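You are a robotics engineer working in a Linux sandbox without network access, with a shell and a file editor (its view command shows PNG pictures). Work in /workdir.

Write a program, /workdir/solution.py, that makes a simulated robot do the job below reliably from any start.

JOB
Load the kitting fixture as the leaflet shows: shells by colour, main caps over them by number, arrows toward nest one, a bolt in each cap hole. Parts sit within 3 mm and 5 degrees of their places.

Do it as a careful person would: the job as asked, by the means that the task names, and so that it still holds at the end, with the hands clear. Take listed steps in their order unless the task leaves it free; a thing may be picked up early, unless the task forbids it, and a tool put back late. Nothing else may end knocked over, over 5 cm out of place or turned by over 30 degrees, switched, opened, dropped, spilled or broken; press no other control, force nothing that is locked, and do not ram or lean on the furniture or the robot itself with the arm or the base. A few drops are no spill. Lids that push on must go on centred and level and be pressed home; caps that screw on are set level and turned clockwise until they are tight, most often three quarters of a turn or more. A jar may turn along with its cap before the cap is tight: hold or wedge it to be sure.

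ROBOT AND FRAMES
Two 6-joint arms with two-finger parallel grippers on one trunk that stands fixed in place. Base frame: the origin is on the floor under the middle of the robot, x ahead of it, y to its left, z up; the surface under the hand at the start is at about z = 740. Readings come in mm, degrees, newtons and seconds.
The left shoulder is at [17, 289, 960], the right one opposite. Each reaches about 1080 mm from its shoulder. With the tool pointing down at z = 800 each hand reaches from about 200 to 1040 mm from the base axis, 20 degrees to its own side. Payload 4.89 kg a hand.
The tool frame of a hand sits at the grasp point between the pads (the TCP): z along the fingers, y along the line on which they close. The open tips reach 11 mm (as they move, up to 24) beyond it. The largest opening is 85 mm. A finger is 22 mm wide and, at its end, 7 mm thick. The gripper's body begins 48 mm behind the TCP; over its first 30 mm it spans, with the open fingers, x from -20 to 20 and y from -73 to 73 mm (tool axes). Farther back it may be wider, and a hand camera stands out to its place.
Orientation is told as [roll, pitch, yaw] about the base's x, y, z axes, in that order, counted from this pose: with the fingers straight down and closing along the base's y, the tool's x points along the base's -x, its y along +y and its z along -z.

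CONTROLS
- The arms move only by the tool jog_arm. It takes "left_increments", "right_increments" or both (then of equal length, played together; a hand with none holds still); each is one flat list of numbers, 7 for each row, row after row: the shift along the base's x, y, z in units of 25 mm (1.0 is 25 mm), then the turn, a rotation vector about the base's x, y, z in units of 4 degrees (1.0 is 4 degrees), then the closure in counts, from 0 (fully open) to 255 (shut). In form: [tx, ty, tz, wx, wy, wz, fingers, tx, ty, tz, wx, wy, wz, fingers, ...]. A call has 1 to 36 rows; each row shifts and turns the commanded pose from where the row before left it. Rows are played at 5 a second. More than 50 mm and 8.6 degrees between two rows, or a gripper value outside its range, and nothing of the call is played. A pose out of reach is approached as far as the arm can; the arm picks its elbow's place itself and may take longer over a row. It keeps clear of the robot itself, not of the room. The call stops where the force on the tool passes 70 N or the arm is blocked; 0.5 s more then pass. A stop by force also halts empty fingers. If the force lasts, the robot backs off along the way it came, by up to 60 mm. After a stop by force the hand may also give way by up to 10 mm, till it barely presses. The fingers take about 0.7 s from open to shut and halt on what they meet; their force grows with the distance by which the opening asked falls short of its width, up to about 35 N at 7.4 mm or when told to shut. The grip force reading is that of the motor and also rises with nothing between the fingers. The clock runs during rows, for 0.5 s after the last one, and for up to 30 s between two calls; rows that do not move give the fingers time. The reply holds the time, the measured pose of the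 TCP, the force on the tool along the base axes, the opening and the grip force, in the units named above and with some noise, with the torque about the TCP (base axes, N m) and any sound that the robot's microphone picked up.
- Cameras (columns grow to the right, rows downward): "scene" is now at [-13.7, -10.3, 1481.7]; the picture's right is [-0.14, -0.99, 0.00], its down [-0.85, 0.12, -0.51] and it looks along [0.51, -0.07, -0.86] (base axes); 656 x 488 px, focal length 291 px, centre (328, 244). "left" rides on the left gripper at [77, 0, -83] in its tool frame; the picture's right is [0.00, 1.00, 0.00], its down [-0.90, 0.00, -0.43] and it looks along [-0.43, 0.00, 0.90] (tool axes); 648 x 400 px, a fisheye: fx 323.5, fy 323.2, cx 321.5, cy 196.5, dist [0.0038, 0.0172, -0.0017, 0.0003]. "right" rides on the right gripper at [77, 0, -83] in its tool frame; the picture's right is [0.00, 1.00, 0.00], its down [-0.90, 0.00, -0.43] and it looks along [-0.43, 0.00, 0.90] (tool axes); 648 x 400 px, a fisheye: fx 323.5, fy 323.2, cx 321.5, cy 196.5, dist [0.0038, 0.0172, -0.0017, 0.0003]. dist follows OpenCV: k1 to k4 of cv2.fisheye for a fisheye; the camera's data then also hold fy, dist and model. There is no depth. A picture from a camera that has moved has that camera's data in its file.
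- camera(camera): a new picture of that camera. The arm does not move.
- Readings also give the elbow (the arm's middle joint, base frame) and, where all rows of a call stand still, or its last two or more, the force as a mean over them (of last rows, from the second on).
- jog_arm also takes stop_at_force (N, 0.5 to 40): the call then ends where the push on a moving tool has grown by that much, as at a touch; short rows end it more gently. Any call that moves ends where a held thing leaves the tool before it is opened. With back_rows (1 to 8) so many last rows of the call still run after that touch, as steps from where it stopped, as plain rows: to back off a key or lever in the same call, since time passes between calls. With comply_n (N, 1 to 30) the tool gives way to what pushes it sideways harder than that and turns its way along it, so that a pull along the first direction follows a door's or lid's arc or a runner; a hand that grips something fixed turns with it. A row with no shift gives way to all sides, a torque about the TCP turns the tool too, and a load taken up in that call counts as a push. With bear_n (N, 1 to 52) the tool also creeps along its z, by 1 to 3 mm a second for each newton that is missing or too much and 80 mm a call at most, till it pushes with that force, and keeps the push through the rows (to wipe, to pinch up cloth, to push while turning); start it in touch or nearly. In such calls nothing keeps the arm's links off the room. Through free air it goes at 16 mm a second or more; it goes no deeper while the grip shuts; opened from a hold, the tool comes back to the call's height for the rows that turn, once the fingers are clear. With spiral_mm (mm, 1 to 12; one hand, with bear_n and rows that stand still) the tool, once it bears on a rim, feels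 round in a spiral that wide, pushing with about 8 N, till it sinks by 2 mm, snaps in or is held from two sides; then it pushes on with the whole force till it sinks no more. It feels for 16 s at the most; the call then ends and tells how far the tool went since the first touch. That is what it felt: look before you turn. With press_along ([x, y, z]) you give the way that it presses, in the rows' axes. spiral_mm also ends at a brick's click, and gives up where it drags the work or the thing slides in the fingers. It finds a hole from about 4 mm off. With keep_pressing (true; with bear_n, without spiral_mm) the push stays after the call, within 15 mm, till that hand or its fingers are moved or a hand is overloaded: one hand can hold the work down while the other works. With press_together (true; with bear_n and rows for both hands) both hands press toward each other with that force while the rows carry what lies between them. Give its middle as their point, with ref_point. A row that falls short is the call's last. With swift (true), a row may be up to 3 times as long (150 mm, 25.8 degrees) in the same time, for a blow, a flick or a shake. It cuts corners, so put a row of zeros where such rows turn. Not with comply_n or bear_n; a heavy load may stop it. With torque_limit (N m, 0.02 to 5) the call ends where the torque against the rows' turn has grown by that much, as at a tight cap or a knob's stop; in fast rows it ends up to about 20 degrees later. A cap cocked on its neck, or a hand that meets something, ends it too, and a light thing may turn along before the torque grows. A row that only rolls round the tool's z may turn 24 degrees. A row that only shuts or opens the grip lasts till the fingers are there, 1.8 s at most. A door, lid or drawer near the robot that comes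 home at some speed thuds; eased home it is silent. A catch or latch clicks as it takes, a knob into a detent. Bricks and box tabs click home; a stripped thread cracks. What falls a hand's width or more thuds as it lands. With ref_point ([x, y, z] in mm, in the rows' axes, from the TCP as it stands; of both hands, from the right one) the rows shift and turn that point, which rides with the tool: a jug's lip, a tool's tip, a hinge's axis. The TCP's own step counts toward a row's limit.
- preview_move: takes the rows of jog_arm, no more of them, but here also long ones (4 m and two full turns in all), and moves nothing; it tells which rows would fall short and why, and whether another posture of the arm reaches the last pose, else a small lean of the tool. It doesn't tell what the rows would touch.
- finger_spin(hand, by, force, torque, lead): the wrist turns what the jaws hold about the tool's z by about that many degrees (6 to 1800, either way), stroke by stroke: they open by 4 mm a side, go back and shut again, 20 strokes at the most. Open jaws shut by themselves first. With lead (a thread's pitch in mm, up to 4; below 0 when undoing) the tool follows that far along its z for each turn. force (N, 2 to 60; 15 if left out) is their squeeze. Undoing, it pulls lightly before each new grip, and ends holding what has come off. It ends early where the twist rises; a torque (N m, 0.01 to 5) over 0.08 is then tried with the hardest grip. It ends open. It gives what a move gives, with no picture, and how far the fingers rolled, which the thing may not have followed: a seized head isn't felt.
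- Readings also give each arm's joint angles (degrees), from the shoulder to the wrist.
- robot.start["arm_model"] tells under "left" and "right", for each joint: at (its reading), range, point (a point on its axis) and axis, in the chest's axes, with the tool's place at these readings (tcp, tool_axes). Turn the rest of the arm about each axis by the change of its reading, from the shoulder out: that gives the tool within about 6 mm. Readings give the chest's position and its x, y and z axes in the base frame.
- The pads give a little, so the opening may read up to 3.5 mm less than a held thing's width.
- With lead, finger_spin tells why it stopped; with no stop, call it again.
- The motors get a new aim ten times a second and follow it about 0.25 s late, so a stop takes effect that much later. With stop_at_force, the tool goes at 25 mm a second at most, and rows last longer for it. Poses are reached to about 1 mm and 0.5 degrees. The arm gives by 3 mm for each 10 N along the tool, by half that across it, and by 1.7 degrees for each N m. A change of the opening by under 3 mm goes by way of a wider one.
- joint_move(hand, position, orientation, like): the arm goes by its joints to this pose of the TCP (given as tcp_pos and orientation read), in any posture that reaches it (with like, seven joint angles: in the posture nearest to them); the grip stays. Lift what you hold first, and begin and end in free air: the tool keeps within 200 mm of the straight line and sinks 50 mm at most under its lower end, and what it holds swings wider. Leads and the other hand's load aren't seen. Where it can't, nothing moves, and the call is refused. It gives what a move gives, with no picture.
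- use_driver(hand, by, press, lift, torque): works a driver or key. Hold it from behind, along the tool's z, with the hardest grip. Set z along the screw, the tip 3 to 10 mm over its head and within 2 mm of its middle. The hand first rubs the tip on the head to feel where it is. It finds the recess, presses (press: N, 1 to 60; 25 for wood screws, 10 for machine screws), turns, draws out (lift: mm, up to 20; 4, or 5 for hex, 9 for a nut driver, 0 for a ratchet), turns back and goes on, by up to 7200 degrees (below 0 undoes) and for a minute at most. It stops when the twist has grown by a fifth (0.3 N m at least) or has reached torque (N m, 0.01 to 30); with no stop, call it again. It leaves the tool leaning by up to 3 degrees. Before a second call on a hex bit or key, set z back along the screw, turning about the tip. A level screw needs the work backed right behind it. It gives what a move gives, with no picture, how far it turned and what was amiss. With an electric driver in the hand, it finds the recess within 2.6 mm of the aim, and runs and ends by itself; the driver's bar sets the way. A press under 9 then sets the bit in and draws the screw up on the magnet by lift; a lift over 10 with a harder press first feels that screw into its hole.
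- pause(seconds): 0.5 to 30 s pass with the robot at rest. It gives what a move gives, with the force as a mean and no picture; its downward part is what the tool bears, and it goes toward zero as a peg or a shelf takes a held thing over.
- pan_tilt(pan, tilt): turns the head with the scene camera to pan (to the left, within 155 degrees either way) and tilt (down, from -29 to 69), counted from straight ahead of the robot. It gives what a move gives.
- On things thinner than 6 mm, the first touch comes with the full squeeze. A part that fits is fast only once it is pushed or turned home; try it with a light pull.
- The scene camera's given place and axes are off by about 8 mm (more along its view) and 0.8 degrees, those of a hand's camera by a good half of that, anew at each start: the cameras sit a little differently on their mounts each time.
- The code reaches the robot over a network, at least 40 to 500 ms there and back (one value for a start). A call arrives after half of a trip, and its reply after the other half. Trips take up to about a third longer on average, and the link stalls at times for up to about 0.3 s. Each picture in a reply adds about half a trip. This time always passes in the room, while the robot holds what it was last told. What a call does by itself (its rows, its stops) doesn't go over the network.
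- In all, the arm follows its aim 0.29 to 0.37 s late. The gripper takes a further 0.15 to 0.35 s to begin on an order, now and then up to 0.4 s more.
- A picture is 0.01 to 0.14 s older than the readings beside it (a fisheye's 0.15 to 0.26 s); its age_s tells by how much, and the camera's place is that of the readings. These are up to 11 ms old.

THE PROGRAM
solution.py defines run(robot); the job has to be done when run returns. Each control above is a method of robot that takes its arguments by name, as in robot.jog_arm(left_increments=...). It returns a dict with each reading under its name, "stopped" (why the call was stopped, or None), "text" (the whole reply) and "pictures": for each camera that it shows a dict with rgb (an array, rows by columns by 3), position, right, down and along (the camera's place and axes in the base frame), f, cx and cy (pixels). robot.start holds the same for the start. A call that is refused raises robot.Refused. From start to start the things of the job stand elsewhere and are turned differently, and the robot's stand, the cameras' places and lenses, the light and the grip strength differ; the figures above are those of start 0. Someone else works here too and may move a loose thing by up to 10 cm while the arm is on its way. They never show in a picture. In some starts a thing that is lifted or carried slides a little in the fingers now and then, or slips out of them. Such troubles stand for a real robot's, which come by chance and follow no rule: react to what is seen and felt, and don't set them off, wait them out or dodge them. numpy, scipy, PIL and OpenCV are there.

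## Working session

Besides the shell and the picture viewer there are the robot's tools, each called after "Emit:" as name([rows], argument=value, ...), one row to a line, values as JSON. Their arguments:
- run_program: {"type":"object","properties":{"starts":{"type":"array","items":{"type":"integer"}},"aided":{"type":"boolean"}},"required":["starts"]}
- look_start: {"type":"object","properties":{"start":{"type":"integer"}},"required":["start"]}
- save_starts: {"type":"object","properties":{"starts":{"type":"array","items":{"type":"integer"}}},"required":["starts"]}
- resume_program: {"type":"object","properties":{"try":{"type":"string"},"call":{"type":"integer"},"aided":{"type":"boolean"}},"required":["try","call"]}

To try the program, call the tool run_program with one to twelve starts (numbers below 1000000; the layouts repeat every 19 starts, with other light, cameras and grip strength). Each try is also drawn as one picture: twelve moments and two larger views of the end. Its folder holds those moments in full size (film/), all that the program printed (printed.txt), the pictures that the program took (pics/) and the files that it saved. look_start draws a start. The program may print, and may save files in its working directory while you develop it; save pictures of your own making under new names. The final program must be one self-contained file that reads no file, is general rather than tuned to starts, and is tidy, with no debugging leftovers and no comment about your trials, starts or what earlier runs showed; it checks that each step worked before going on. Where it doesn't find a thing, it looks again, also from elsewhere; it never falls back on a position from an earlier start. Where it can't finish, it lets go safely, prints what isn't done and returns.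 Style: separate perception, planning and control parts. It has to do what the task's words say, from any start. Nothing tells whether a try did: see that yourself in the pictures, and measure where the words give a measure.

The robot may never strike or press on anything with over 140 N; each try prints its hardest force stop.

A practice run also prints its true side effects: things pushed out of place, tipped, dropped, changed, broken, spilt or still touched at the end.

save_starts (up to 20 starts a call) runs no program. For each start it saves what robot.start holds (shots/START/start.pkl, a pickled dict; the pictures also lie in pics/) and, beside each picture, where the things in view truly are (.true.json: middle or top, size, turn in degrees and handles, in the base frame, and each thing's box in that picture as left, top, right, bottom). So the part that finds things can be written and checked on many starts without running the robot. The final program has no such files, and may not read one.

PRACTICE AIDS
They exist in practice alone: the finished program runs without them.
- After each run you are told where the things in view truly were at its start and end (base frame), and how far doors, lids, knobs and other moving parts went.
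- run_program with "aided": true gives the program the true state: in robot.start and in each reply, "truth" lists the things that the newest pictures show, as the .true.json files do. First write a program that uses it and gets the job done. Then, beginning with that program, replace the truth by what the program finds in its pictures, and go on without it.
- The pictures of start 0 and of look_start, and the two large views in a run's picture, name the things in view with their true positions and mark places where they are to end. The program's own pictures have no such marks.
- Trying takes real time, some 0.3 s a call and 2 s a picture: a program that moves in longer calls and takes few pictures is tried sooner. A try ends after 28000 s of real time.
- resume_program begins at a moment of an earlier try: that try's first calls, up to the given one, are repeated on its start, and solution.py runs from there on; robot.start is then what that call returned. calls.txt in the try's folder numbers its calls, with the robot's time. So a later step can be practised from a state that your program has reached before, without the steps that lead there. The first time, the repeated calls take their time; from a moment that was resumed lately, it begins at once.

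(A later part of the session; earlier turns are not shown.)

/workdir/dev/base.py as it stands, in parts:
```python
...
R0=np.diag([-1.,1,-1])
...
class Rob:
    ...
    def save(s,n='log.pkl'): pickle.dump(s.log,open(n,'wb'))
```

```bash
cd /workdir; head -24 runs/004_start0/printed.txt; grep -n STOP runs/004_start0/printed.txt; python3 - <<'E'
import pickle,cv2,numpy as np
L=pickle.load(open('runs/004_start0/log.pkl','rb'))
ims=[l['pic']['rgb'][::-1,::-1,::-1] for l in L[-5:] if l['cam']!='scene']
cv2.imwrite('v/a.png',np.vstack([np.hstack(ims[:2]),np.hstack(ims[2:])]))
print(L[11]['read'].keys())
for l in L[:6]:
    p=l['pic']; print(p['position'],l['read']['left_tcp_pos'],l['read']['left_orientation'],p['along'])
E
```

```text
s 0.0 [547.6, 119.2, 1015.2] [0.0, 0.0, 0.1] 85.1 0.0 [-0.2, -0.5, 0.2]
a 1.5 [471.9, 13.4, 979.0] [0.0, -0.1, 0.1] 85.1 0.0 [0.5, 0.6, 0.4]
p 2.6 [472.2, 13.8, 979.1] [0.0, 0.0, 0.1] 85.1 0.1 [-0.7, -0.1, -0.1]
p 3.7 [472.2, 13.8, 979.1] [0.0, 0.0, 0.1] 85.1 0.0 [0.4, -0.6, 0.0]
p 4.8 [472.2, 13.8, 979.1] [0.0, 0.0, 0.1] 85.1 0.1 [0.1, 0.0, 0.0]
b 6.2 [549.0, 119.7, 1017.7] [-0.2, 0.0, 0.0] 85.1 0.0 [-0.5, 0.5, -0.6]
c 7.5 [471.5, 14.9, 980.8] [0.1, -0.1, 0.1] 85.1 0.1 [0.2, -0.2, -0.5]
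d 8.9 [547.9, 120.2, 1017.1] [-0.2, 0.1, 0.0] 85.1 0.1 [0.4, -0.3, -0.6]
z 9.8 [547.2, 120.3, 1016.8] [0.0, 0.0, 0.1] 85.1 0.0 [0.4, -0.1, -0.4]
z 10.8 [547.2, 120.3, 1016.7] [0.0, 0.0, 0.1] 85.1 0.1 [-0.3, 0.4, 0.7]
z 11.8 [547.2, 120.3, 1016.7] [0.0, 0.0, 0.1] 85.1 0.0 [-0.6, 0.1, 0.0]
e 12.9 [547.9, 120.2, 1016.2] [0.0, 0.0, 0.1] 85.1 0.0 [0.8, -0.1, -0.5]
e 14.1 [548.7, 120.1, 1016.4] [0.0, 0.0, 0.1] 85.1 0.0 [0.6, -0.8, 0.2]
e 15.3 [548.7, 120.1, 1016.4] [0.0, 0.0, 0.1] 85.1 0.0 [0.1, -0.7, -0.2]
e 16.4 [549.8, 120.0, 1016.2] [0.0, 0.0, 0.1] 85.1 0.0 [-0.5, 0.3, 0.2]
f 17.6 [549.8, 120.0, 1016.2] [0.0, 0.0, 0.1] 85.1 0.2 [0.4, 0.4, 1.1]
f 18.7 [550.0, 121.0, 1015.3] [0.0, 0.0, 0.6] 85.1 0.1 [-0.1, -0.3, -0.2]
f 19.9 [550.0, 120.9, 1015.3] [0.0, 0.0, 0.6] 85.1 0.1 [0.1, -0.2, 0.9]
f 21.0 [550.0, 121.0, 1015.3] [0.0, 0.0, 0.6] 85.1 0.1 [-0.5, -0.5, -0.1]
g50 23.0 [549.0, 121.2, 1015.5] [0.0, 0.0, 1.1] 68.4 0.1 [-0.7, 0.5, 0.0]
g100 24.5 [549.0, 121.2, 1015.5] [0.0, 0.0, 1.1] 52.5 0.1 [0.0, 0.4, 1.2]
g150 26.3 [549.0, 121.2, 1015.5] [0.0, 0.0, 1.1] 35.3 0.0 [0.6, 0.0, 1.4]
g180 27.9 [549.0, 121.2, 1015.5] [0.0, 0.0, 1.1] 25.4 0.2 [0.5, 0.5, -0.8]
g200 29.4 [549.0, 121.2, 1015.5] [0.0, 0.0, 1.1] 18.8 0.1 [-0.4, -0.4, 0.5]
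dict_keys(['stopped', 'clock', 'left_tcp_pos', 'left_orientation', 'left_wrist_force', 'left_torque', 'left_finger_gap', 'left_grasp_force', 'left_joint angles', 'left_elbow', 'left hand out of reach, approached as far as the arm can', 'right_tcp_pos', 'right_orientation', 'right_wrist_force', 'right_torque', 'right_finger_gap', 'right_grasp_force', 'right_joint angles', 'right_elbow', "left joints allow a turn about the tool's z of", 'chest position', 'chest axes', 'head pan, tilt', 'truth'])
[ 402.9  -58.6 1014.5] [479.4, -58.2, 930.6] [-0.1, 0.1, -0.1] [ 0.4284 -0.0022 -0.9036]
[343.4 -63.1 984.6] [420.2, -62.2, 900.8] [0.0, 0.0, 0.0] [ 4.309e-01 -8.000e-04 -9.024e-01]
[353.5  19.4 931.9] [430.4, 20.1, 848.1] [0.0, 0.0, 0.0] [ 4.307e-01 -8.000e-04 -9.025e-01]
[404.5  19.  914.4] [481.4, 19.8, 830.6] [0.0, 0.0, -0.1] [ 0.4309 -0.0011 -0.9025]
[442.1  20.1 912.6] [518.8, 20.7, 828.6] [0.0, 0.0, 0.0] [ 0.431  -0.0011 -0.9023]
[ 354.5 -141.6  933.2] [431.3, -140.9, 849.6] [0.0, 0.0, 0.0] [ 0.431  -0.001  -0.9024]
```

View /workdir/v/a.png

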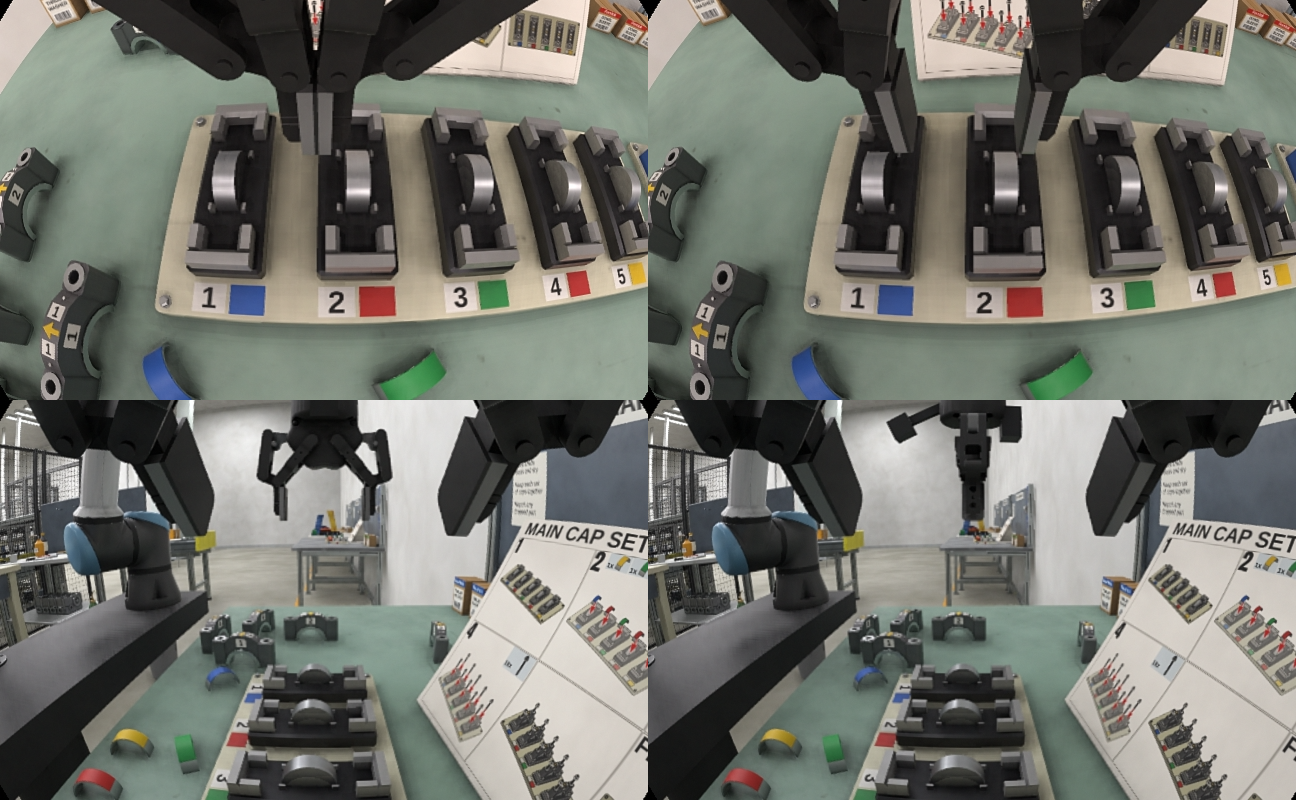

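```bash
cd /workdir; cat > dev/cam.py <<'E'
import numpy as np, cv2, pickle
from scipy.spatial.transform import Rotation as Rot
from scipy.optimize import least_squares
class View:
    def __init__(s,p,mount=np.zeros(6)):
        s.p=p; s.rgb=p['rgb']; s.R0=np.array([p['right'],p['down'],p['along']],float).T
        u,_,vt=np.linalg.svd(s.R0); s.R0=u@vt
        s.c0=np.array(p['position'],float); s.f=np.array([p['f'],p.get('fy',p['f'])]); s.cc=np.array([p['cx'],p['cy']])
        s.k=np.array(p['dist']) if 'dist' in p else None; s.set(mount)
    def set(s,m):
        s.c=s.c0+s.R0@m[:3]; s.R=s.R0@Rot.from_rotvec(np.radians(m[3:6])).as_matrix(); return s
    def proj(s,P):
        q=(np.asarray(P,float)-s.c)@s.R
        if s.k is None: return q[...,:2]/q[...,2:]*s.f+s.cc
        r=np.hypot(q[...,0],q[...,1])+1e-9; t=np.arctan2(r,q[...,2]); t2=t*t; k=s.k
        td=t*(1+t2*(k[0]+t2*(k[1]+t2*(k[2]+t2*k[3]))))
        return q[...,:2]*(td/r)[...,None]*s.f+s.cc
    def ray(s,uv):
        m=(np.asarray(uv,float)-s.cc)/s.f
        if s.k is None: d=np.concatenate([m,np.ones_like(m[...,:1])],-1)
        else:
            td=np.linalg.norm(m,axis=-1)+1e-12; t=td.copy(); k=s.k
            for _ in range(8):
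                t2=t*t; t=td/(1+t2*(k[0]+t2*(k[1]+t2*(k[2]+t2*k[3]))))
            d=np.concatenate([m*(np.sin(t)/td)[...,None],np.cos(t)[...,None]],-1)
        d=d@s.R.T; return d/np.linalg.norm(d,axis=-1,keepdims=True)
    def hit(s,uv,z):
        d=s.ray(uv); return s.c+d*((z-s.c[2])/d[...,2])[...,None]
    def plane(s,o,u,v,nu,nv):
        P=np.array(o,float)+np.arange(nu)[None,:,None]*np.array(u,float)+np.arange(nv)[:,None,None]*np.array(v,float)
        uv=s.proj(P).astype(np.float32); return cv2.remap(s.rgb,uv[...,0],uv[...,1],cv2.INTER_CUBIC)
    def ortho(s,x0,x1,y0,y1,z,res):
        return s.plane([x1,y1,z],[0,-res,0],[-res,0,0],int((y1-y0)/res),int((x1-x0)/res))
E
cat > dev/ba.py <<'E'
import sys; sys.path.insert(0,'dev')
from cam import *
L=pickle.load(open('runs/004_start0/log.pkl','rb'))
V=[View(l['pic']) for l in L if l['tag']=='fix']
V=[v for i,v in enumerate(V) if i not in (12,13,14,15)]
sift=cv2.SIFT_create(contrastThreshold=0.02,enable_precise_upscale=True)
F=[]
res=.5
for v in V:
    o=v.ortho(200,700,-350,400,752,res); g=cv2.cvtColor(o,cv2.COLOR_RGB2GRAY)
    k,d=sift.detectAndCompute(g,None); pt=np.array([x.pt for x in k]); sz=np.array([x.size for x in k])
    P=np.c_[700-pt[:,1]*res,400-pt[:,0]*res,np.full(len(pt),752.)]
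    uv=v.proj(P); ok=(uv[:,0]>8)&(uv[:,0]<640)&(uv[:,1]>8)&(uv[:,1]<392)&(sz<25)
    F.append((P[ok],uv[ok],d[ok]))
M=[]
for i in range(len(V)):
    for j in range(i):
        D=np.linalg.norm(F[i][0][:,None]-F[j][0][None],axis=-1)
        S=np.sqrt(np.maximum((F[i][2]**2).sum(1)[:,None]+(F[j][2]**2).sum(1)[None]-2*F[i][2]@F[j][2].T,0)); S[D>22]=1e4
        b=S.argmin(1); s=np.sort(S,1)
        for a in np.where((s[:,0]<170)&(s[:,0]<.7*s[:,1]))[0]: M.append((i,j,*F[i][1][a],*F[j][1][b[a]]))
M=np.array(M); print(len(M))
I,J=M[:,0].astype(int),M[:,1].astype(int)
def res_(m,out=False):
    ca=np.zeros((len(M),3));cb=ca.copy();da=ca.copy();db=ca.copy()
    for n,v in enumerate(V):
        v.set(m); 
        if (I==n).any(): ca[I==n]=v.c; da[I==n]=v.ray(M[I==n,2:4])
        if (J==n).any(): cb[J==n]=v.c; db[J==n]=v.ray(M[J==n,4:6])
    n=np.cross(da,db); nn=np.linalg.norm(n,axis=1); e=((cb-ca)*n).sum(1)/nn
    if out:
        t=(np.cross(cb-ca,db)*n).sum(1)/nn**2; return e,ca+da*t[:,None],nn
    return e
m=np.zeros(6)
for fs in (3,1,.3,.2):
    r=least_squares(res_,m,loss='cauchy',f_scale=fs); m=r.x; print(m.round(2),np.median(abs(r.fun)))
e,P,nn=res_(m,True); ok=(abs(e)<.3)&(nn>.3)
h,b=np.histogram(P[ok,2],np.arange(735,805,1.)); print([(x,y) for x,y in zip(b,h) if y>8])
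np.save('dev/m0_left.npy',m)
E
python3 dev/ba.py
```

```text
10130
[-3.43 -4.07 -3.65 -0.19 -0.15 -0.42] 0.7702550243535817
[-3.16 -4.06 -3.82 -0.11 -0.27 -0.47] 0.6861197485541156
[-3.09 -4.07 -3.85 -0.09 -0.29 -0.48] 0.6893101535397061
[-3.06 -4.07 -3.86 -0.09 -0.3  -0.47] 0.6891544903099456
[(np.float64(741.0), np.int64(24)), (np.float64(752.0), np.int64(10)), (np.float64(753.0), np.int64(20)), (np.float64(754.0), np.int64(175)), (np.float64(755.0), np.int64(1173)), (np.float64(756.0), np.int64(151)), (np.float64(757.0), np.int64(27)), (np.float64(781.0), np.int64(12)), (np.float64(788.0), np.int64(18)), (np.float64(789.0), np.int64(11))]
```

```bash
cd /workdir; cat > dev/t1.py <<'E'
import sys; sys.path.insert(0,'dev')
from cam import *
L=pickle.load(open('runs/004_start0/log.pkl','rb'))
m=np.load('dev/m0_left.npy')
V=[View(l['pic'],m) for l in L if l['tag']=='fix']
V=[v for i,v in enumerate(V) if i not in (12,13,14,15)]
ims=[v.ortho(370,580,-270,170,755.3,.5)[:,:,::-1] for v in (V[1],V[7])]
cv2.imwrite('v/a.png',cv2.resize(np.vstack(ims),None,fx=1.6,fy=1.6))
for n,v in enumerate(V):
    res=.25
    o=v.ortho(380,440,-270,170,755.3,res); h=cv2.cvtColor(o,cv2.COLOR_RGB2HSV)
    c=o.astype(int); ch=c.max(2)-c.min(2)
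    k,lab,st,cen=cv2.connectedComponentsWithStats((ch>55).astype(np.uint8))
    print(n,' '.join(f"({440-cen[i,1]*res:.1f},{170-cen[i,0]*res:.1f} {st[i,3]*res:.1f}x{st[i,2]*res:.1f})" for i in sorted(range(1,k),key=lambda i:cen[i,0]) if st[i,4]*res*res>300))
E
python3 dev/t1.py
```

```text
0 (399.8,70.3 20.5x24.8) (399.9,-22.6 23.2x27.5) (399.4,-116.1 19.8x24.0) (400.0,-208.7 23.5x28.0)
1 (399.8,70.2 20.8x24.8) (400.0,-22.8 22.8x26.8) (397.8,-117.6 19.2x23.8) (400.2,-209.1 23.2x27.8)
2 (399.9,70.3 21.5x25.0) (400.0,-22.8 23.0x27.2) (399.7,-116.1 20.8x24.2) (400.2,-209.2 23.8x29.0)
3 (399.9,70.3 20.8x25.0) (400.1,-22.7 22.5x26.8) (398.7,-116.6 20.0x24.0) (401.0,-204.7 23.2x23.2)
4 (400.0,-117.4 19.8x24.0)
5 (399.9,70.6 21.0x24.5) (400.0,-22.5 23.5x27.5) (399.2,-116.3 20.5x24.8) (400.1,-208.7 23.2x27.2)
6 (399.9,-22.1 23.5x28.2) (399.6,-115.8 20.0x24.2) (400.1,-208.5 23.0x27.2)
7 (400.0,69.8 20.2x23.8) (399.3,-23.2 23.0x27.5)
8 (397.0,-24.7 23.0x27.0)
9 (401.5,71.3 20.0x23.5) (398.2,-23.8 22.8x27.0)
10 (399.9,70.0 20.5x24.5) (399.9,-22.7 22.8x26.8)
11 (398.9,69.3 20.0x24.2) (396.3,-24.9 22.0x26.5)
12 (399.9,70.6 21.8x25.5) (400.1,-22.7 23.0x26.5) (399.6,-116.3 21.0x24.8)
13 (397.3,-24.7 22.5x27.0)
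14 (400.1,70.0 20.5x24.8) (399.9,-23.0 23.2x27.0) (399.8,-116.2 20.0x24.0) (399.9,-209.4 23.8x29.0)
15 (399.9,70.2 20.8x24.8) (400.0,-22.5 23.2x27.2) (399.0,-116.6 20.0x24.2) (400.1,-208.8 23.2x27.8)
16 (399.9,70.5 21.0x25.0) (399.9,-22.5 23.0x27.2) (399.3,-116.4 20.0x24.8) (400.0,-208.9 23.5x28.8)
17 (399.8,70.7 20.8x25.0)
```

View /workdir/v/a.png

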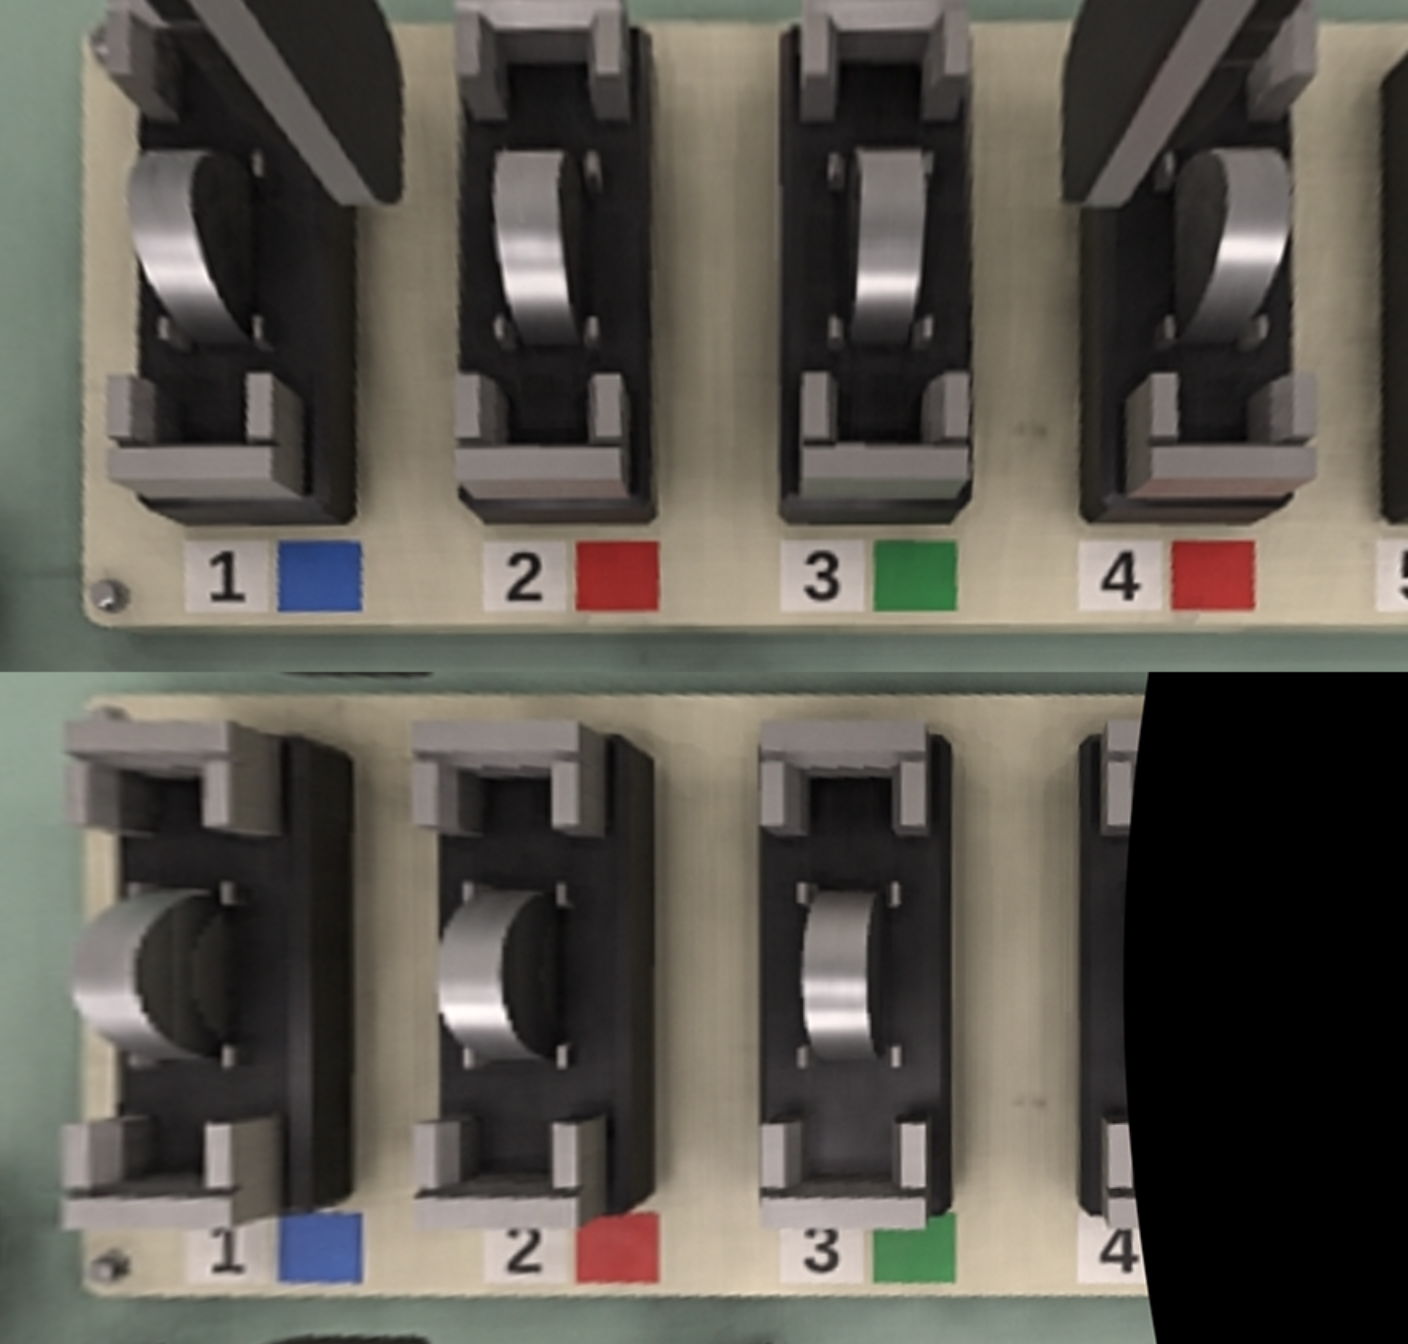

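```bash
cd /workdir; cat > dev/t1.py <<'E'
import sys; sys.path.insert(0,'dev')
from cam import *
L=pickle.load(open('runs/004_start0/log.pkl','rb'))
m=np.load('dev/m0_left.npy')
V=[View(l['pic'],m) for l in L if l['tag']=='fix']
V=[v for i,v in enumerate(V) if i not in (12,13,14,15)]
def g(im): return (255*(im/255.)**.6).astype(np.uint8)
a=cv2.resize(g(V[8].rgb[::-1,::-1,::-1][150:370,130:520]),None,fx=3.6,fy=3.6,interpolation=cv2.INTER_CUBIC)
b=cv2.resize(g(V[13].rgb[::-1,::-1,::-1][170:390,130:520]),None,fx=3.6,fy=3.6,interpolation=cv2.INTER_CUBIC)
cv2.imwrite('v/a.png',np.vstack([a,b]))
print(V[8].c,V[13].c)
E
python3 dev/t1.py
```

```text
[482.47430089 -64.33053232 917.61991947] [483.23631186 -94.89477586 862.31160937]
```

View /workdir/v/a.png

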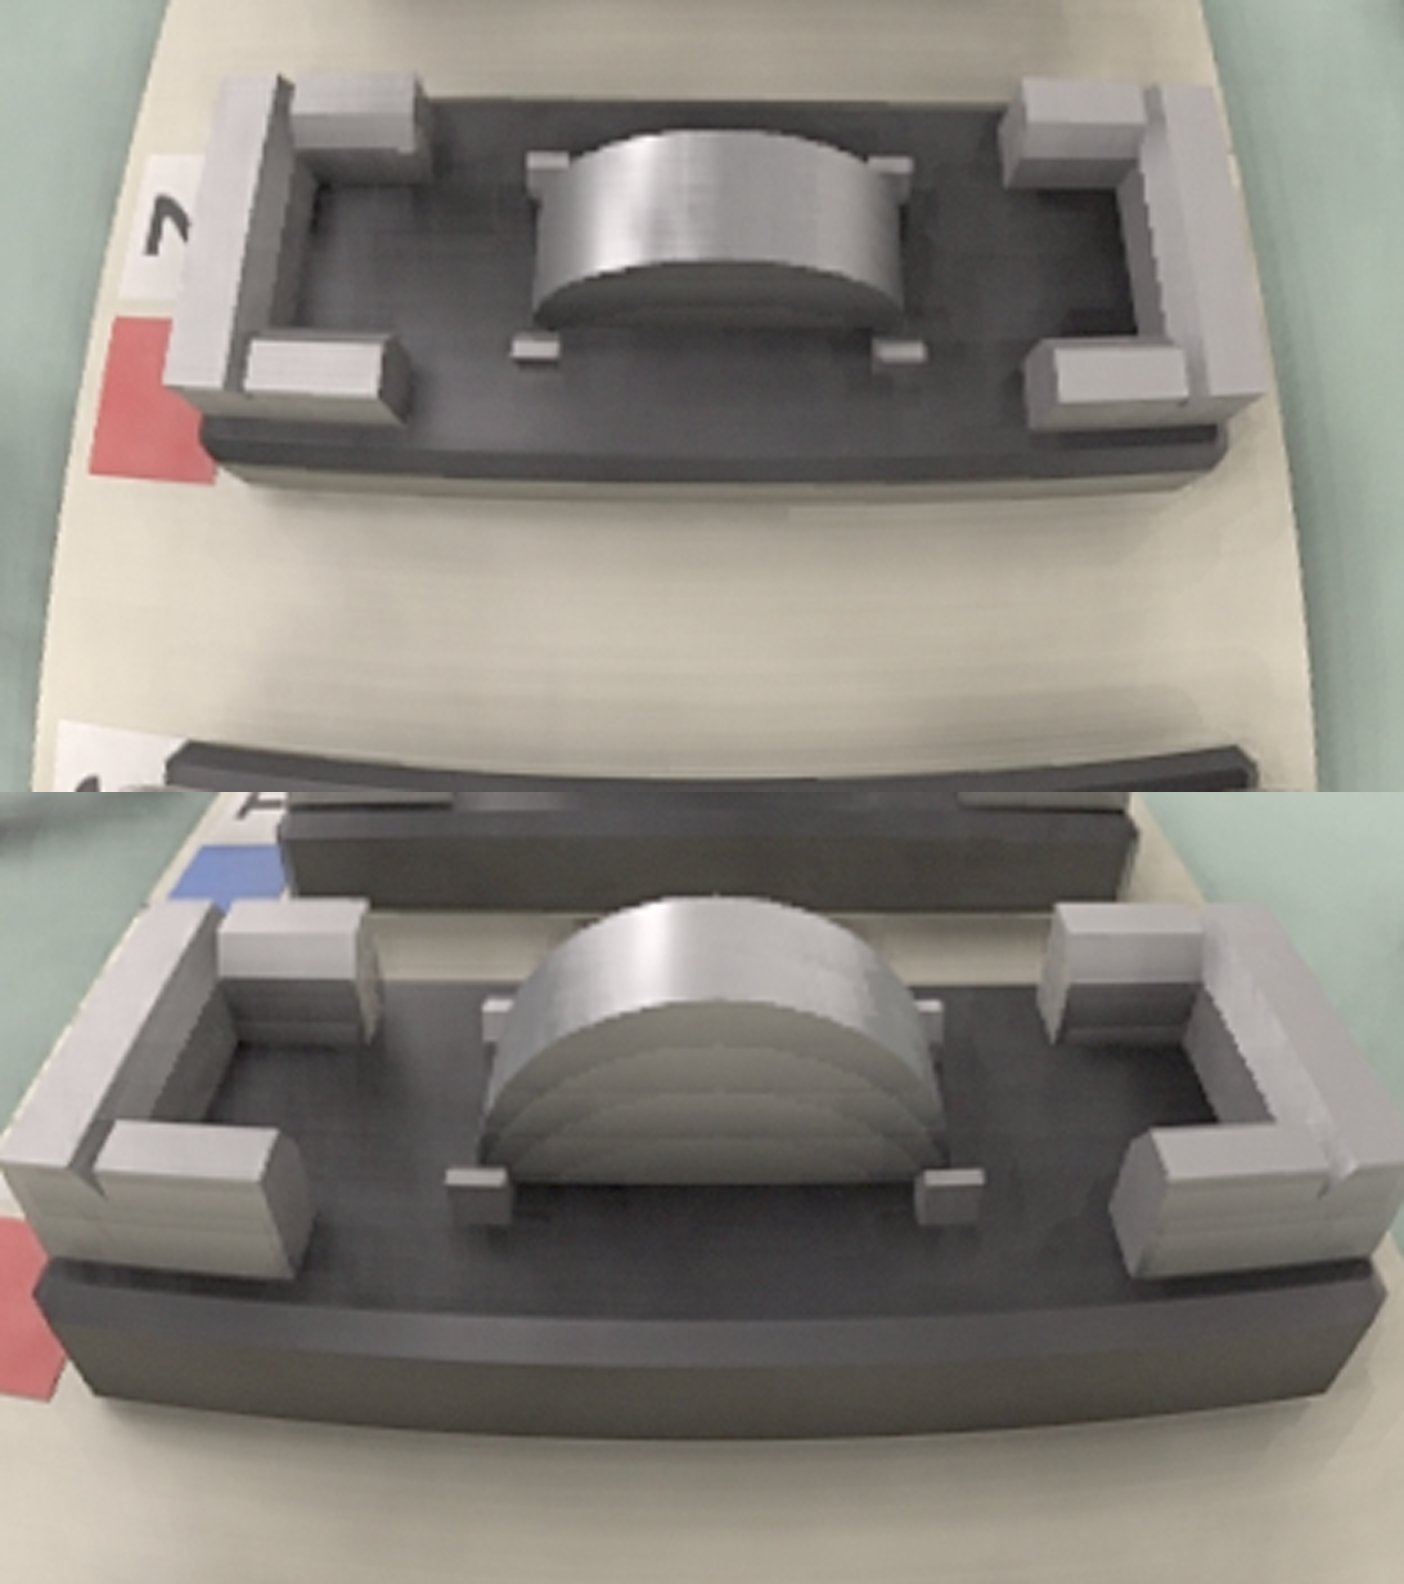

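```bash
cd /workdir; cat >> dev/t1.py <<'E'
def tri(vs,uvs):
    A=np.zeros((3,3));b=np.zeros(3)
    for v,uv in zip(vs,uvs):
        d=v.ray(uv);M=np.eye(3)-np.outer(d,d);A+=M;b+=M@v.c
    P=np.linalg.solve(A,b); return P,max(np.linalg.norm(v.proj(P)-uv) for v,uv in zip(vs,uvs))
def ra(p): return np.array([647-(130+(p[0]+.5)/3.6-.5),399-(150+(p[1]+.5)/3.6-.5)])
def rb(p): return np.array([647-(130+(p[0]+.5)/3.6-.5),399-(170+(p[1]-792+.5)/3.6-.5)])
pts={'lugNL far-l':((514,341),(447,1171)),'lugNL far-r':((558,341),(507,1171)),'lugNL near':((513,352),(446,1185)),'lugNR far-r':((925,344),(983,1171)),'lugFL far':((527,154),(484,1000)),'lugFL near':((527,165),(483,1011)),
'gNL1':((251,342),(113,1121)),'gNL2':((385,341),(277,1127)),'gNL3':((378,391),(263,1175)),'gNL4':((245,390),(92,1168)),'gNLfloor':((403,423),(294,1279)),
'gFL1':((295,75),(228,901)),'gFL2':((417,75),(368,901)),'gFL3':((412,113),(361,931)),'gFLch':((412,150),(356,978)),'gFLfloor':((316,182),(237,1041)),'gFLfloor2':((428,183),(370,1043)),
'gFRfloor':((1117,187),(1186,1044)),'gFR2':((1023,79),(1057,905)),'gNR3':((1059,397),(1170,1178)),
'eL1':((224,77),(172,901)),'eL2':((277,77),(214,901)),'eL3':((222,385),(72,1163)),'eR':((1158,87),(1214,904)),'eR2':((1212,87),(1259,906)),
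'crownF':((718,129),(718,897)),'crownN':((718,260),(718,999)),'sbL':((533,325),(480,1180)),'sbR':((906,328),(948,1183)),'baseL':((248,484),(97,1394)),'baseR':((1186,489),(1323,1392)),'baseLch':((213,460),(34,1296))}
for k,(a,b) in pts.items():
    P,e=tri([V[8],V[13]],[ra(a),rb(b)]); print(k,P.round(1),round(e,1))
E
python3 dev/t1.py
```

```text
[482.47430089 -64.33053232 917.61991947] [483.23631186 -94.89477586 862.31160937]
lugNL far-l [459.4 -19.4 780.3] 0.3
lugNL far-r [465.1 -19.3 780.4] 0.2
lugNL near [459.3 -20.7 779.6] 0.1
lugNR far-r [511.  -19.3 780.2] 0.2
lugFL far [459.3   6.7 780.6] 0.2
lugFL near [459.3   5.3 780.1] 0.2
gNL1 [428.2 -23.7 789.3] 0.4
gNL2 [445.1 -22.8 788.9] 0.7
gNL3 [445.1 -28.9 788.9] 0.1
gNL4 [428.2 -29.7 789.1] 0.4
gNLfloor [444.5 -29.  774.1] 0.1
gFL1 [427.6  14.  789.1] 0.5
gFL2 [445.2  13.8 789.2] 0.1
gFL3 [445.4   8.3 788.9] 0.7
gFLch [444.9   5.1 784.7] 0.7
gFLfloor [428.2   4.9 775. ] 0.0
gFLfloor2 [445.1   4.8 775.4] 0.5
gFRfloor [542.5   5.9 774.1] 0.7
gFR2 [525.4  14.8 788.4] 0.1
gNR3 [525.2 -28.9 788.6] 0.4
eL1 [418.4  14.3 788.8] 2.5
eL2 [425.5  13.7 789.2] 0.4
eL3 [425.2 -29.  788.7] 0.5
eR [544.7  13.4 789.6] 1.0
eR2 [552.8  14.6 788.5] 0.9
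crownF [484.9   0.9 798.5] 1.1
crownN [484.8 -15.7 798.9] 0.9
sbL [461.  -15.2 774.5] 0.4
sbR [509.5 -14.9 773.7] 0.8
baseL [417.7 -35.2 757.3] 0.8
baseR [553.9 -34.5 756.2] 1.9
baseLch [419.6 -36.2 776.9] 1.0
```

```bash
cd /workdir; cat > dev/base.py <<'E'
import numpy as np, cv2, pickle, time
from scipy.spatial.transform import Rotation as Rot
np.set_printoptions(precision=2,suppress=True,linewidth=150)
R0=np.diag([-1.,1,-1])
def ori(roll=0,pitch=0,yaw=0): return Rot.from_euler('xyz',[roll,pitch,yaw],degrees=True).as_matrix()@R0
def cnt(gap): return float(np.clip((85-gap)*3,0,255))
class Rob:
    def __init__(s,robot):
        s.r=robot; s.last=robot.start; s.grip={'left':0,'right':0}; s.log=[]
        s.aim={h:s.pose(h) for h in s.grip}
    def pose(s,h): return np.array(s.last[h+'_tcp_pos'],float), ori(*s.last[h+'_orientation'])
    def go(s,h,p=None,R=None,grip=None,step=45,rstep=8,hold=0,**kw):
        p0,Ra=s.aim[h]
        if R is None: R=Ra
        if p is None: p=p0
        if grip is not None: s.grip[h]=grip
        d=np.array(p,float)-p0; w=np.degrees(Rot.from_matrix(R@Ra.T).as_rotvec())
        n=int(max(1,np.ceil(np.linalg.norm(d)/step),np.ceil(np.linalg.norm(w)/rstep)))
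        rows=[list(d/n/25)+list(w/n/4)+[s.grip[h]]]*n+[[0]*6+[s.grip[h]]]*hold
        s.aim[h]=(np.array(p,float),R)
        for k in range(0,len(rows),36):
            s.last=s.r.jog_arm(**{h+'_increments':[float(x) for r in rows[k:k+36] for x in r]},**kw)
            if s.last['stopped']: print('STOP',s.last['stopped']); s.aim[h]=s.pose(h); break
        return s.last
    def show(s,h,t=''):
        x=s.last; print(t,x['clock'],x[h+'_tcp_pos'],x[h+'_orientation'],'gap',x[h+'_finger_gap'],x[h+'_grasp_force'],'F',x[h+'_wrist_force'],x[h+'_torque'])
    def pic(s,c,tag=''):
        r=s.r.camera(camera=c); p=r['pictures'][c]
        s.log.append(dict(tag=tag,cam=c,pic=p,truth=r.get('truth'),read={k:v for k,v in s.last.items() if k not in('pictures','text')}))
        return p
    def save(s,n='log.pkl'): pickle.dump(s.log,open(n,'wb'))
E
cat > dev/e3.py <<'E'
def run(robot):
    r=Rob(robot); h='left'
    rng=np.random.default_rng(0)
    for k in range(6):
        T=np.array([485+rng.uniform(-40,40),86-93*(k%5),930.]); R=ori(0,0,0)
        r.go(h,T,R,hold=1); print('hover',r.pose(h)[0]-T,r.last[h+'_orientation'])
        T[2]-=30; r.go(h,T,R,hold=1,step=15); print(' down',r.pose(h)[0]-T,r.last[h+'_orientation'])
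        for i in range(3):
            e=r.pose(h)[0]-T; e[2]=0; r.go(h,r.aim[h][0]-e,hold=1); print('  fix',r.pose(h)[0]-T,r.last[h+'_orientation'])
        for i in range(4):
            T[2]-=6; r.go(h,r.aim[h][0]-[0,0,6],hold=1,step=3); print('   in',r.pose(h)[0]-T,r.last[h+'_orientation'])
    # right camera calibration views
    r.go('left',[450,330,950],ori(0,0,0))
    h='right'
    for p,a,b,c in [([420,-150,900],0,0,0),([430,-200,850],0,0,0),([430,-100,850],0,0,0),([400,-100,880],0,0,90),([400,-200,880],0,0,-90),([380,-150,880],0,0,130),([430,-150,860],0,-25,0)]:
        r.go(h,p,ori(a,b,c),hold=3); r.pic(h,'fix')
    r.go(h,[430,-150,950],ori(0,0,0))
    for p,a,b,c in [([392,-417,880],0,0,0),([447,-417,870],0,0,0),([315,-380,900],0,0,0),([315,-400,865],0,-35,-90),([370,-400,865],0,-35,-90)]:
        r.go(h,p,ori(a,b,c),hold=3); r.pic(h,'bolt')
    r.go(h,[400,-400,950],ori(0,0,0))
    h='left'
    for p,a,b,c in [([547,331,835],0,0,0),([470,408,835],0,0,90),([470,340,815],0,-35,-90),([470,340,815],0,-20,-90)]:
        r.go(h,[*p[:2],880],ori(a,b,c)); r.go(h,p,hold=3); r.pic(h,'cap')
        r.go(h,[*p[:2],880])
    for p,a,b,c in [([400,-46,840],0,0,0),([343,-46,810],0,0,-62),([343,-46,810],0,0,28),([343,-46,800],0,-30,28)]:
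        r.go(h,[*p[:2],880],ori(a,b,c)); r.go(h,p,hold=3); r.pic(h,'shell')
    r.go(h,[343,-46,880]); 
    for g in (0,100,150,200,255):
        r.go(h,[300,50,850],ori(0,0,0),grip=g,hold=4)
        r.go(h,[300,50,790],hold=1); r.go(h,[300,50,745],step=3,stop_at_force=3); r.show(h,'touch %d'%g)
        r.last=robot.pause(seconds=.5); r.show(h,'  ')
        r.go(h,[300,50,800])
    r.save()
E
cat dev/base.py dev/e3.py > solution.py
```

```text
(no output)
```

Emit:
run_program(starts=[0], aided=true)

```text
start 0: the program ran to its end; ended at 196 s after 135 calls; force stops 0; side effects: none; picture: runs/005_start0/film.png
truly, at the start (base frame, mm): blue bearing shell middle [336.0, 129.0, 753.0], turned -54.0 degrees; main cap middle [356.0, 208.0, 769.0], turned -96.0 degrees; flange bolt middle [315.0, -417.0, 794.0], turned -90.0 degrees; flange bolt middle [370.0, -417.0, 794.0], turned -73.0 degrees; red bearing shell middle [260.0, -182.0, 753.0], turned 72.0 degrees; main cap middle [470.0, 331.0, 769.0], turned -91.0 degrees; flange bolt middle [425.0, -417.0, 794.0], turned -56.0 degrees; flange bolt middle [480.0, -417.0, 794.0], turned -39.0 degrees; green bearing shell middle [343.0, -46.0, 753.0], turned -152.0 degrees; main cap middle [720.0, 252.0, 769.0], turned -13.0 degrees; flange bolt middle [535.0, -417.0, 794.0], turned -22.0 degrees; flange bolt middle [315.0, -473.0, 794.0], turned -5.0 degrees; red bearing shell middle [265.0, -125.0, 753.0], turned 101.0 degrees; main cap middle [274.0, 302.0, 769.0], turned 174.0 degrees; flange bolt middle [370.0, -473.0, 794.0], turned 12.0 degrees; flange bolt middle [425.0, -473.0, 794.0], turned 29.0 degrees
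truly, at the end (base frame, mm): blue bearing shell middle [336.0, 129.0, 753.0], turned -54.0 degrees; main cap middle [356.0, 208.0, 769.0], turned -96.0 degrees; flange bolt middle [315.0, -417.0, 794.0], turned -90.0 degrees; flange bolt middle [370.0, -417.0, 794.0], turned -73.0 degrees; red bearing shell middle [260.0, -182.0, 753.0], turned 72.0 degrees; main cap middle [470.0, 331.0, 769.0], turned -91.0 degrees; flange bolt middle [425.0, -417.0, 794.0], turned -56.0 degrees; flange bolt middle [480.0, -417.0, 794.0], turned -39.0 degrees; green bearing shell middle [343.0, -46.0, 753.0], turned -152.0 degrees; main cap middle [720.0, 252.0, 769.0], turned -13.0 degrees; flange bolt middle [535.0, -417.0, 794.0], turned -22.0 degrees; flange bolt middle [315.0, -473.0, 794.0], turned -5.0 degrees; red bearing shell middle [265.0, -125.0, 753.0], turned 101.0 degrees; main cap middle [274.0, 302.0, 769.0], turned 174.0 degrees; flange bolt middle [370.0, -473.0, 794.0], turned 12.0 degrees; flange bolt middle [425.0, -473.0, 794.0], turned 29.0 degrees
 -0.8 ] [0.0, 0.0, 0.1]
  fix [-0.36  0.7  -0.8 ] [0.0, 0.0, 0.1]
  fix [ 0.04 -0.5  -0.9 ] [0.0, 0.0, 0.1]
   in [ 0.24 -0.6  -0.1 ] [0.0, 0.0, 0.1]
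   in [ 0.34 -0.6   0.1 ] [0.0, 0.0, 0.1]
   in [ 0.14 -0.5  -0.4 ] [0.0, 0.0, 0.1]
   in [ 0.44 -0.5  -0.6 ] [0.0, 0.0, 0.1]
hover [-0.82 -1.5   0.4 ] [-0.1, 0.0, 0.1]
 down [ 0.18 -1.8   0.2 ] [0.0, 0.0, 0.1]
  fix [ 0.38  0.2  -0.6 ] [0.0, 0.0, 0.1]
  fix [-0.42  0.3   0.1 ] [0.0, 0.0, 0.1]
  fix [-0.42  0.3   0.1 ] [0.0, 0.0, 0.1]
   in [ 0.08  0.4  -0.1 ] [0.0, 0.0, 0.1]
   in [ 0.88  0.4  -0.6 ] [0.0, 0.0, 0.1]
   in [ 1.28  0.6  -0.1 ] [0.0, 0.0, 0.1]
   in [0.28 1.9  0.  ] [0.0, 0.0, 0.1]
STOP stopped in row 15 (left hand): the force on the tool changed by as much as was asked; the commanded pose now lies on the row's line, as far along as the tool got
touch 0 160.2 [300.6, 47.5, 750.8] [0.0, 0.0, 0.3] gap 85.1 0.1 F [0.2, 0.4, 1.4] [0.0, 0.0, -0.02]
   161.3 [300.5, 47.6, 750.9] [-0.1, -0.1, 0.3] gap 85.1 0.1 F [-0.3, -0.6, -0.1] [0.0, 0.0, 0.05]
STOP stopped in row 12 (left hand): the force on the tool changed by as much as was asked; the commanded pose now lies on the row's line, as far along as the tool got
touch 100 168.8 [300.8, 49.6, 760.6] [0.0, 0.1, -0.2] gap 52.5 0.1 F [1.2, 0.5, 0.5] [0.0, -0.01, 0.02]
   169.9 [300.8, 49.5, 760.6] [0.0, 0.1, -0.2] gap 52.5 0.1 F [0.2, 0.1, 0.4] [0.0, -0.02, 0.03]
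STOP stopped in row 12 (left hand): the force on the tool changed by as much as was asked; the commanded pose now lies on the row's line, as far along as the tool got
touch 150 177.2 [300.0, 49.9, 762.9] [0.0, 0.0, -0.2] gap 35.2 0.0 F [0.1, 0.3, 0.5] [0.01, 0.01, -0.02]
   178.4 [299.9, 50.0, 762.9] [0.0, 0.0, -0.2] gap 35.2 0.1 F [-0.3, -0.5, 0.7] [0.01, -0.02, -0.01]
STOP stopped in row 11 (left hand): the force on the tool changed by as much as was asked; the commanded pose now lies on the row's line, as far along as the tool got
touch 200 185.4 [299.9, 50.3, 764.3] [0.0, 0.0, 0.3] gap 18.4 0.4 F [-1.0, -0.7, 0.3] [0.01, -0.02, -0.01]
   186.5 [299.9, 50.3, 764.3] [0.0, 0.0, 0.3] gap 18.4 0.1 F [0.5, -0.2, 0.4] [-0.01, 0.0, 0.0]
STOP stopped in row 11 (left hand): the force on the tool changed by as much as was asked; the commanded pose now lies on the row's line, as far along as the tool got
touch 255 193.6 [300.5, 49.7, 763.9] [0.0, 0.0, -0.2] gap 0.0 25.2 F [0.3, -0.9, 1.2] [0.0, 0.0, 0.02]
   194.6 [300.4, 49.8, 763.9] [-0.1, 0.0, -0.2] gap 0.0 25.1 F [-0.6, 0.1, 0.2] [-0.02, -0.01, 0.02]
```

```bash
cd /workdir; head -45 runs/005_start0/printed.txt | cut -c1-28 | paste - - - - - - - - - | sed 's/  */ /g'; python3 - <<'E'
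import pickle,cv2,numpy as np
L=pickle.load(open('runs/005_start0/log.pkl','rb'))
def g(im): return (255*(im/255.)**.7).astype(np.uint8)
ims=[g(l['pic']['rgb'][::-1,::-1,::-1]) for l in L if l['tag'] in('bolt','cap','shell')]
ims=[cv2.resize(i[90:400,130:520],None,fx=1.25,fy=1.25,interpolation=cv2.INTER_CUBIC) for i in ims[1:]]
cv2.imwrite('v/a.png',np.vstack([np.hstack(ims[k:k+4]) for k in (0,4,8)]))
E
```

```text
hover [-0.26 -0.2 0.5 ] [0	 down [ 0.34 -0.2 1.2 ] [0	 fix [ 0.34 -0.1 1.2 ] [0	 fix [ 0.34 -0.2 1.2 ] [0	 fix [-0.46 0.9 0.3 ] [0	 in [-0.46 0.8 0.4 ] [0	 in [-0.36 0.7 0.3 ] [0	 in [-1.36 0.7 0.3 ] [0	 in [-0.26 1.6 0.4 ] [0
hover [ 1.12 -0.7 1.1 ] [0	 down [ 1.12 0. -1.1 ] [0	 fix [-0.18 0. 0. ] [0	 fix [-0.18 0. 0. ] [0	 fix [-0.18 0. 0. ] [0	 in [-0.08 0.1 -1. ] [0	 in [-0.08 -0.5 -1.1 ] [0	 in [ 0.02 -0.2 -0.2 ] [0	 in [-0.18 -0.5 -0.4 ] [0
hover [ 1.02 -2.1 0.4 ] [0	 down [ 1.42 -0.8 0.1 ] [0	 fix [0.22 0.3 0. ] [0.0,	 fix [-0.68 0.2 0. ] [0	 fix [-0.58 0.2 0. ] [0	 in [-0.58 0.2 0.9 ] [0	 in [-0.98 -0.7 1. ] [0	 in [-0.68 -0.7 -0.3 ] [0	 in [-0.58 -0.2 0.6 ] [0
hover [ 0.38 0.4 -1.7 ] [0	 down [ 0.68 0.9 -0.4 ] [0	 fix [-0.42 0. -0.4 ] [0	 fix [ 0.68 0. -0.4 ] [0	 fix [-0.52 -0.9 -0.1 ] [0	 in [-0.72 -0.8 -0.2 ] [0	 in [-0.72 -0.7 -1. ] [0	 in [-0.82 -1. 0.1 ] [0	 in [-0.72 -0.9 0.3 ] [0
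hover [ 0.34 -0.8 -1.7 ] [0	 down [ 0.24 -0.4 -0.8 ] [0	 fix [ 0.24 -0.4 -0.8 ] [0	 fix [-0.36 0.7 -0.8 ] [0	 fix [ 0.04 -0.5 -0.9 ] [0	 in [ 0.24 -0.6 -0.1 ] [0	 in [ 0.34 -0.6 0.1 ] [0	 in [ 0.14 -0.5 -0.4 ] [0	 in [ 0.44 -0.5 -0.6 ] [0
```

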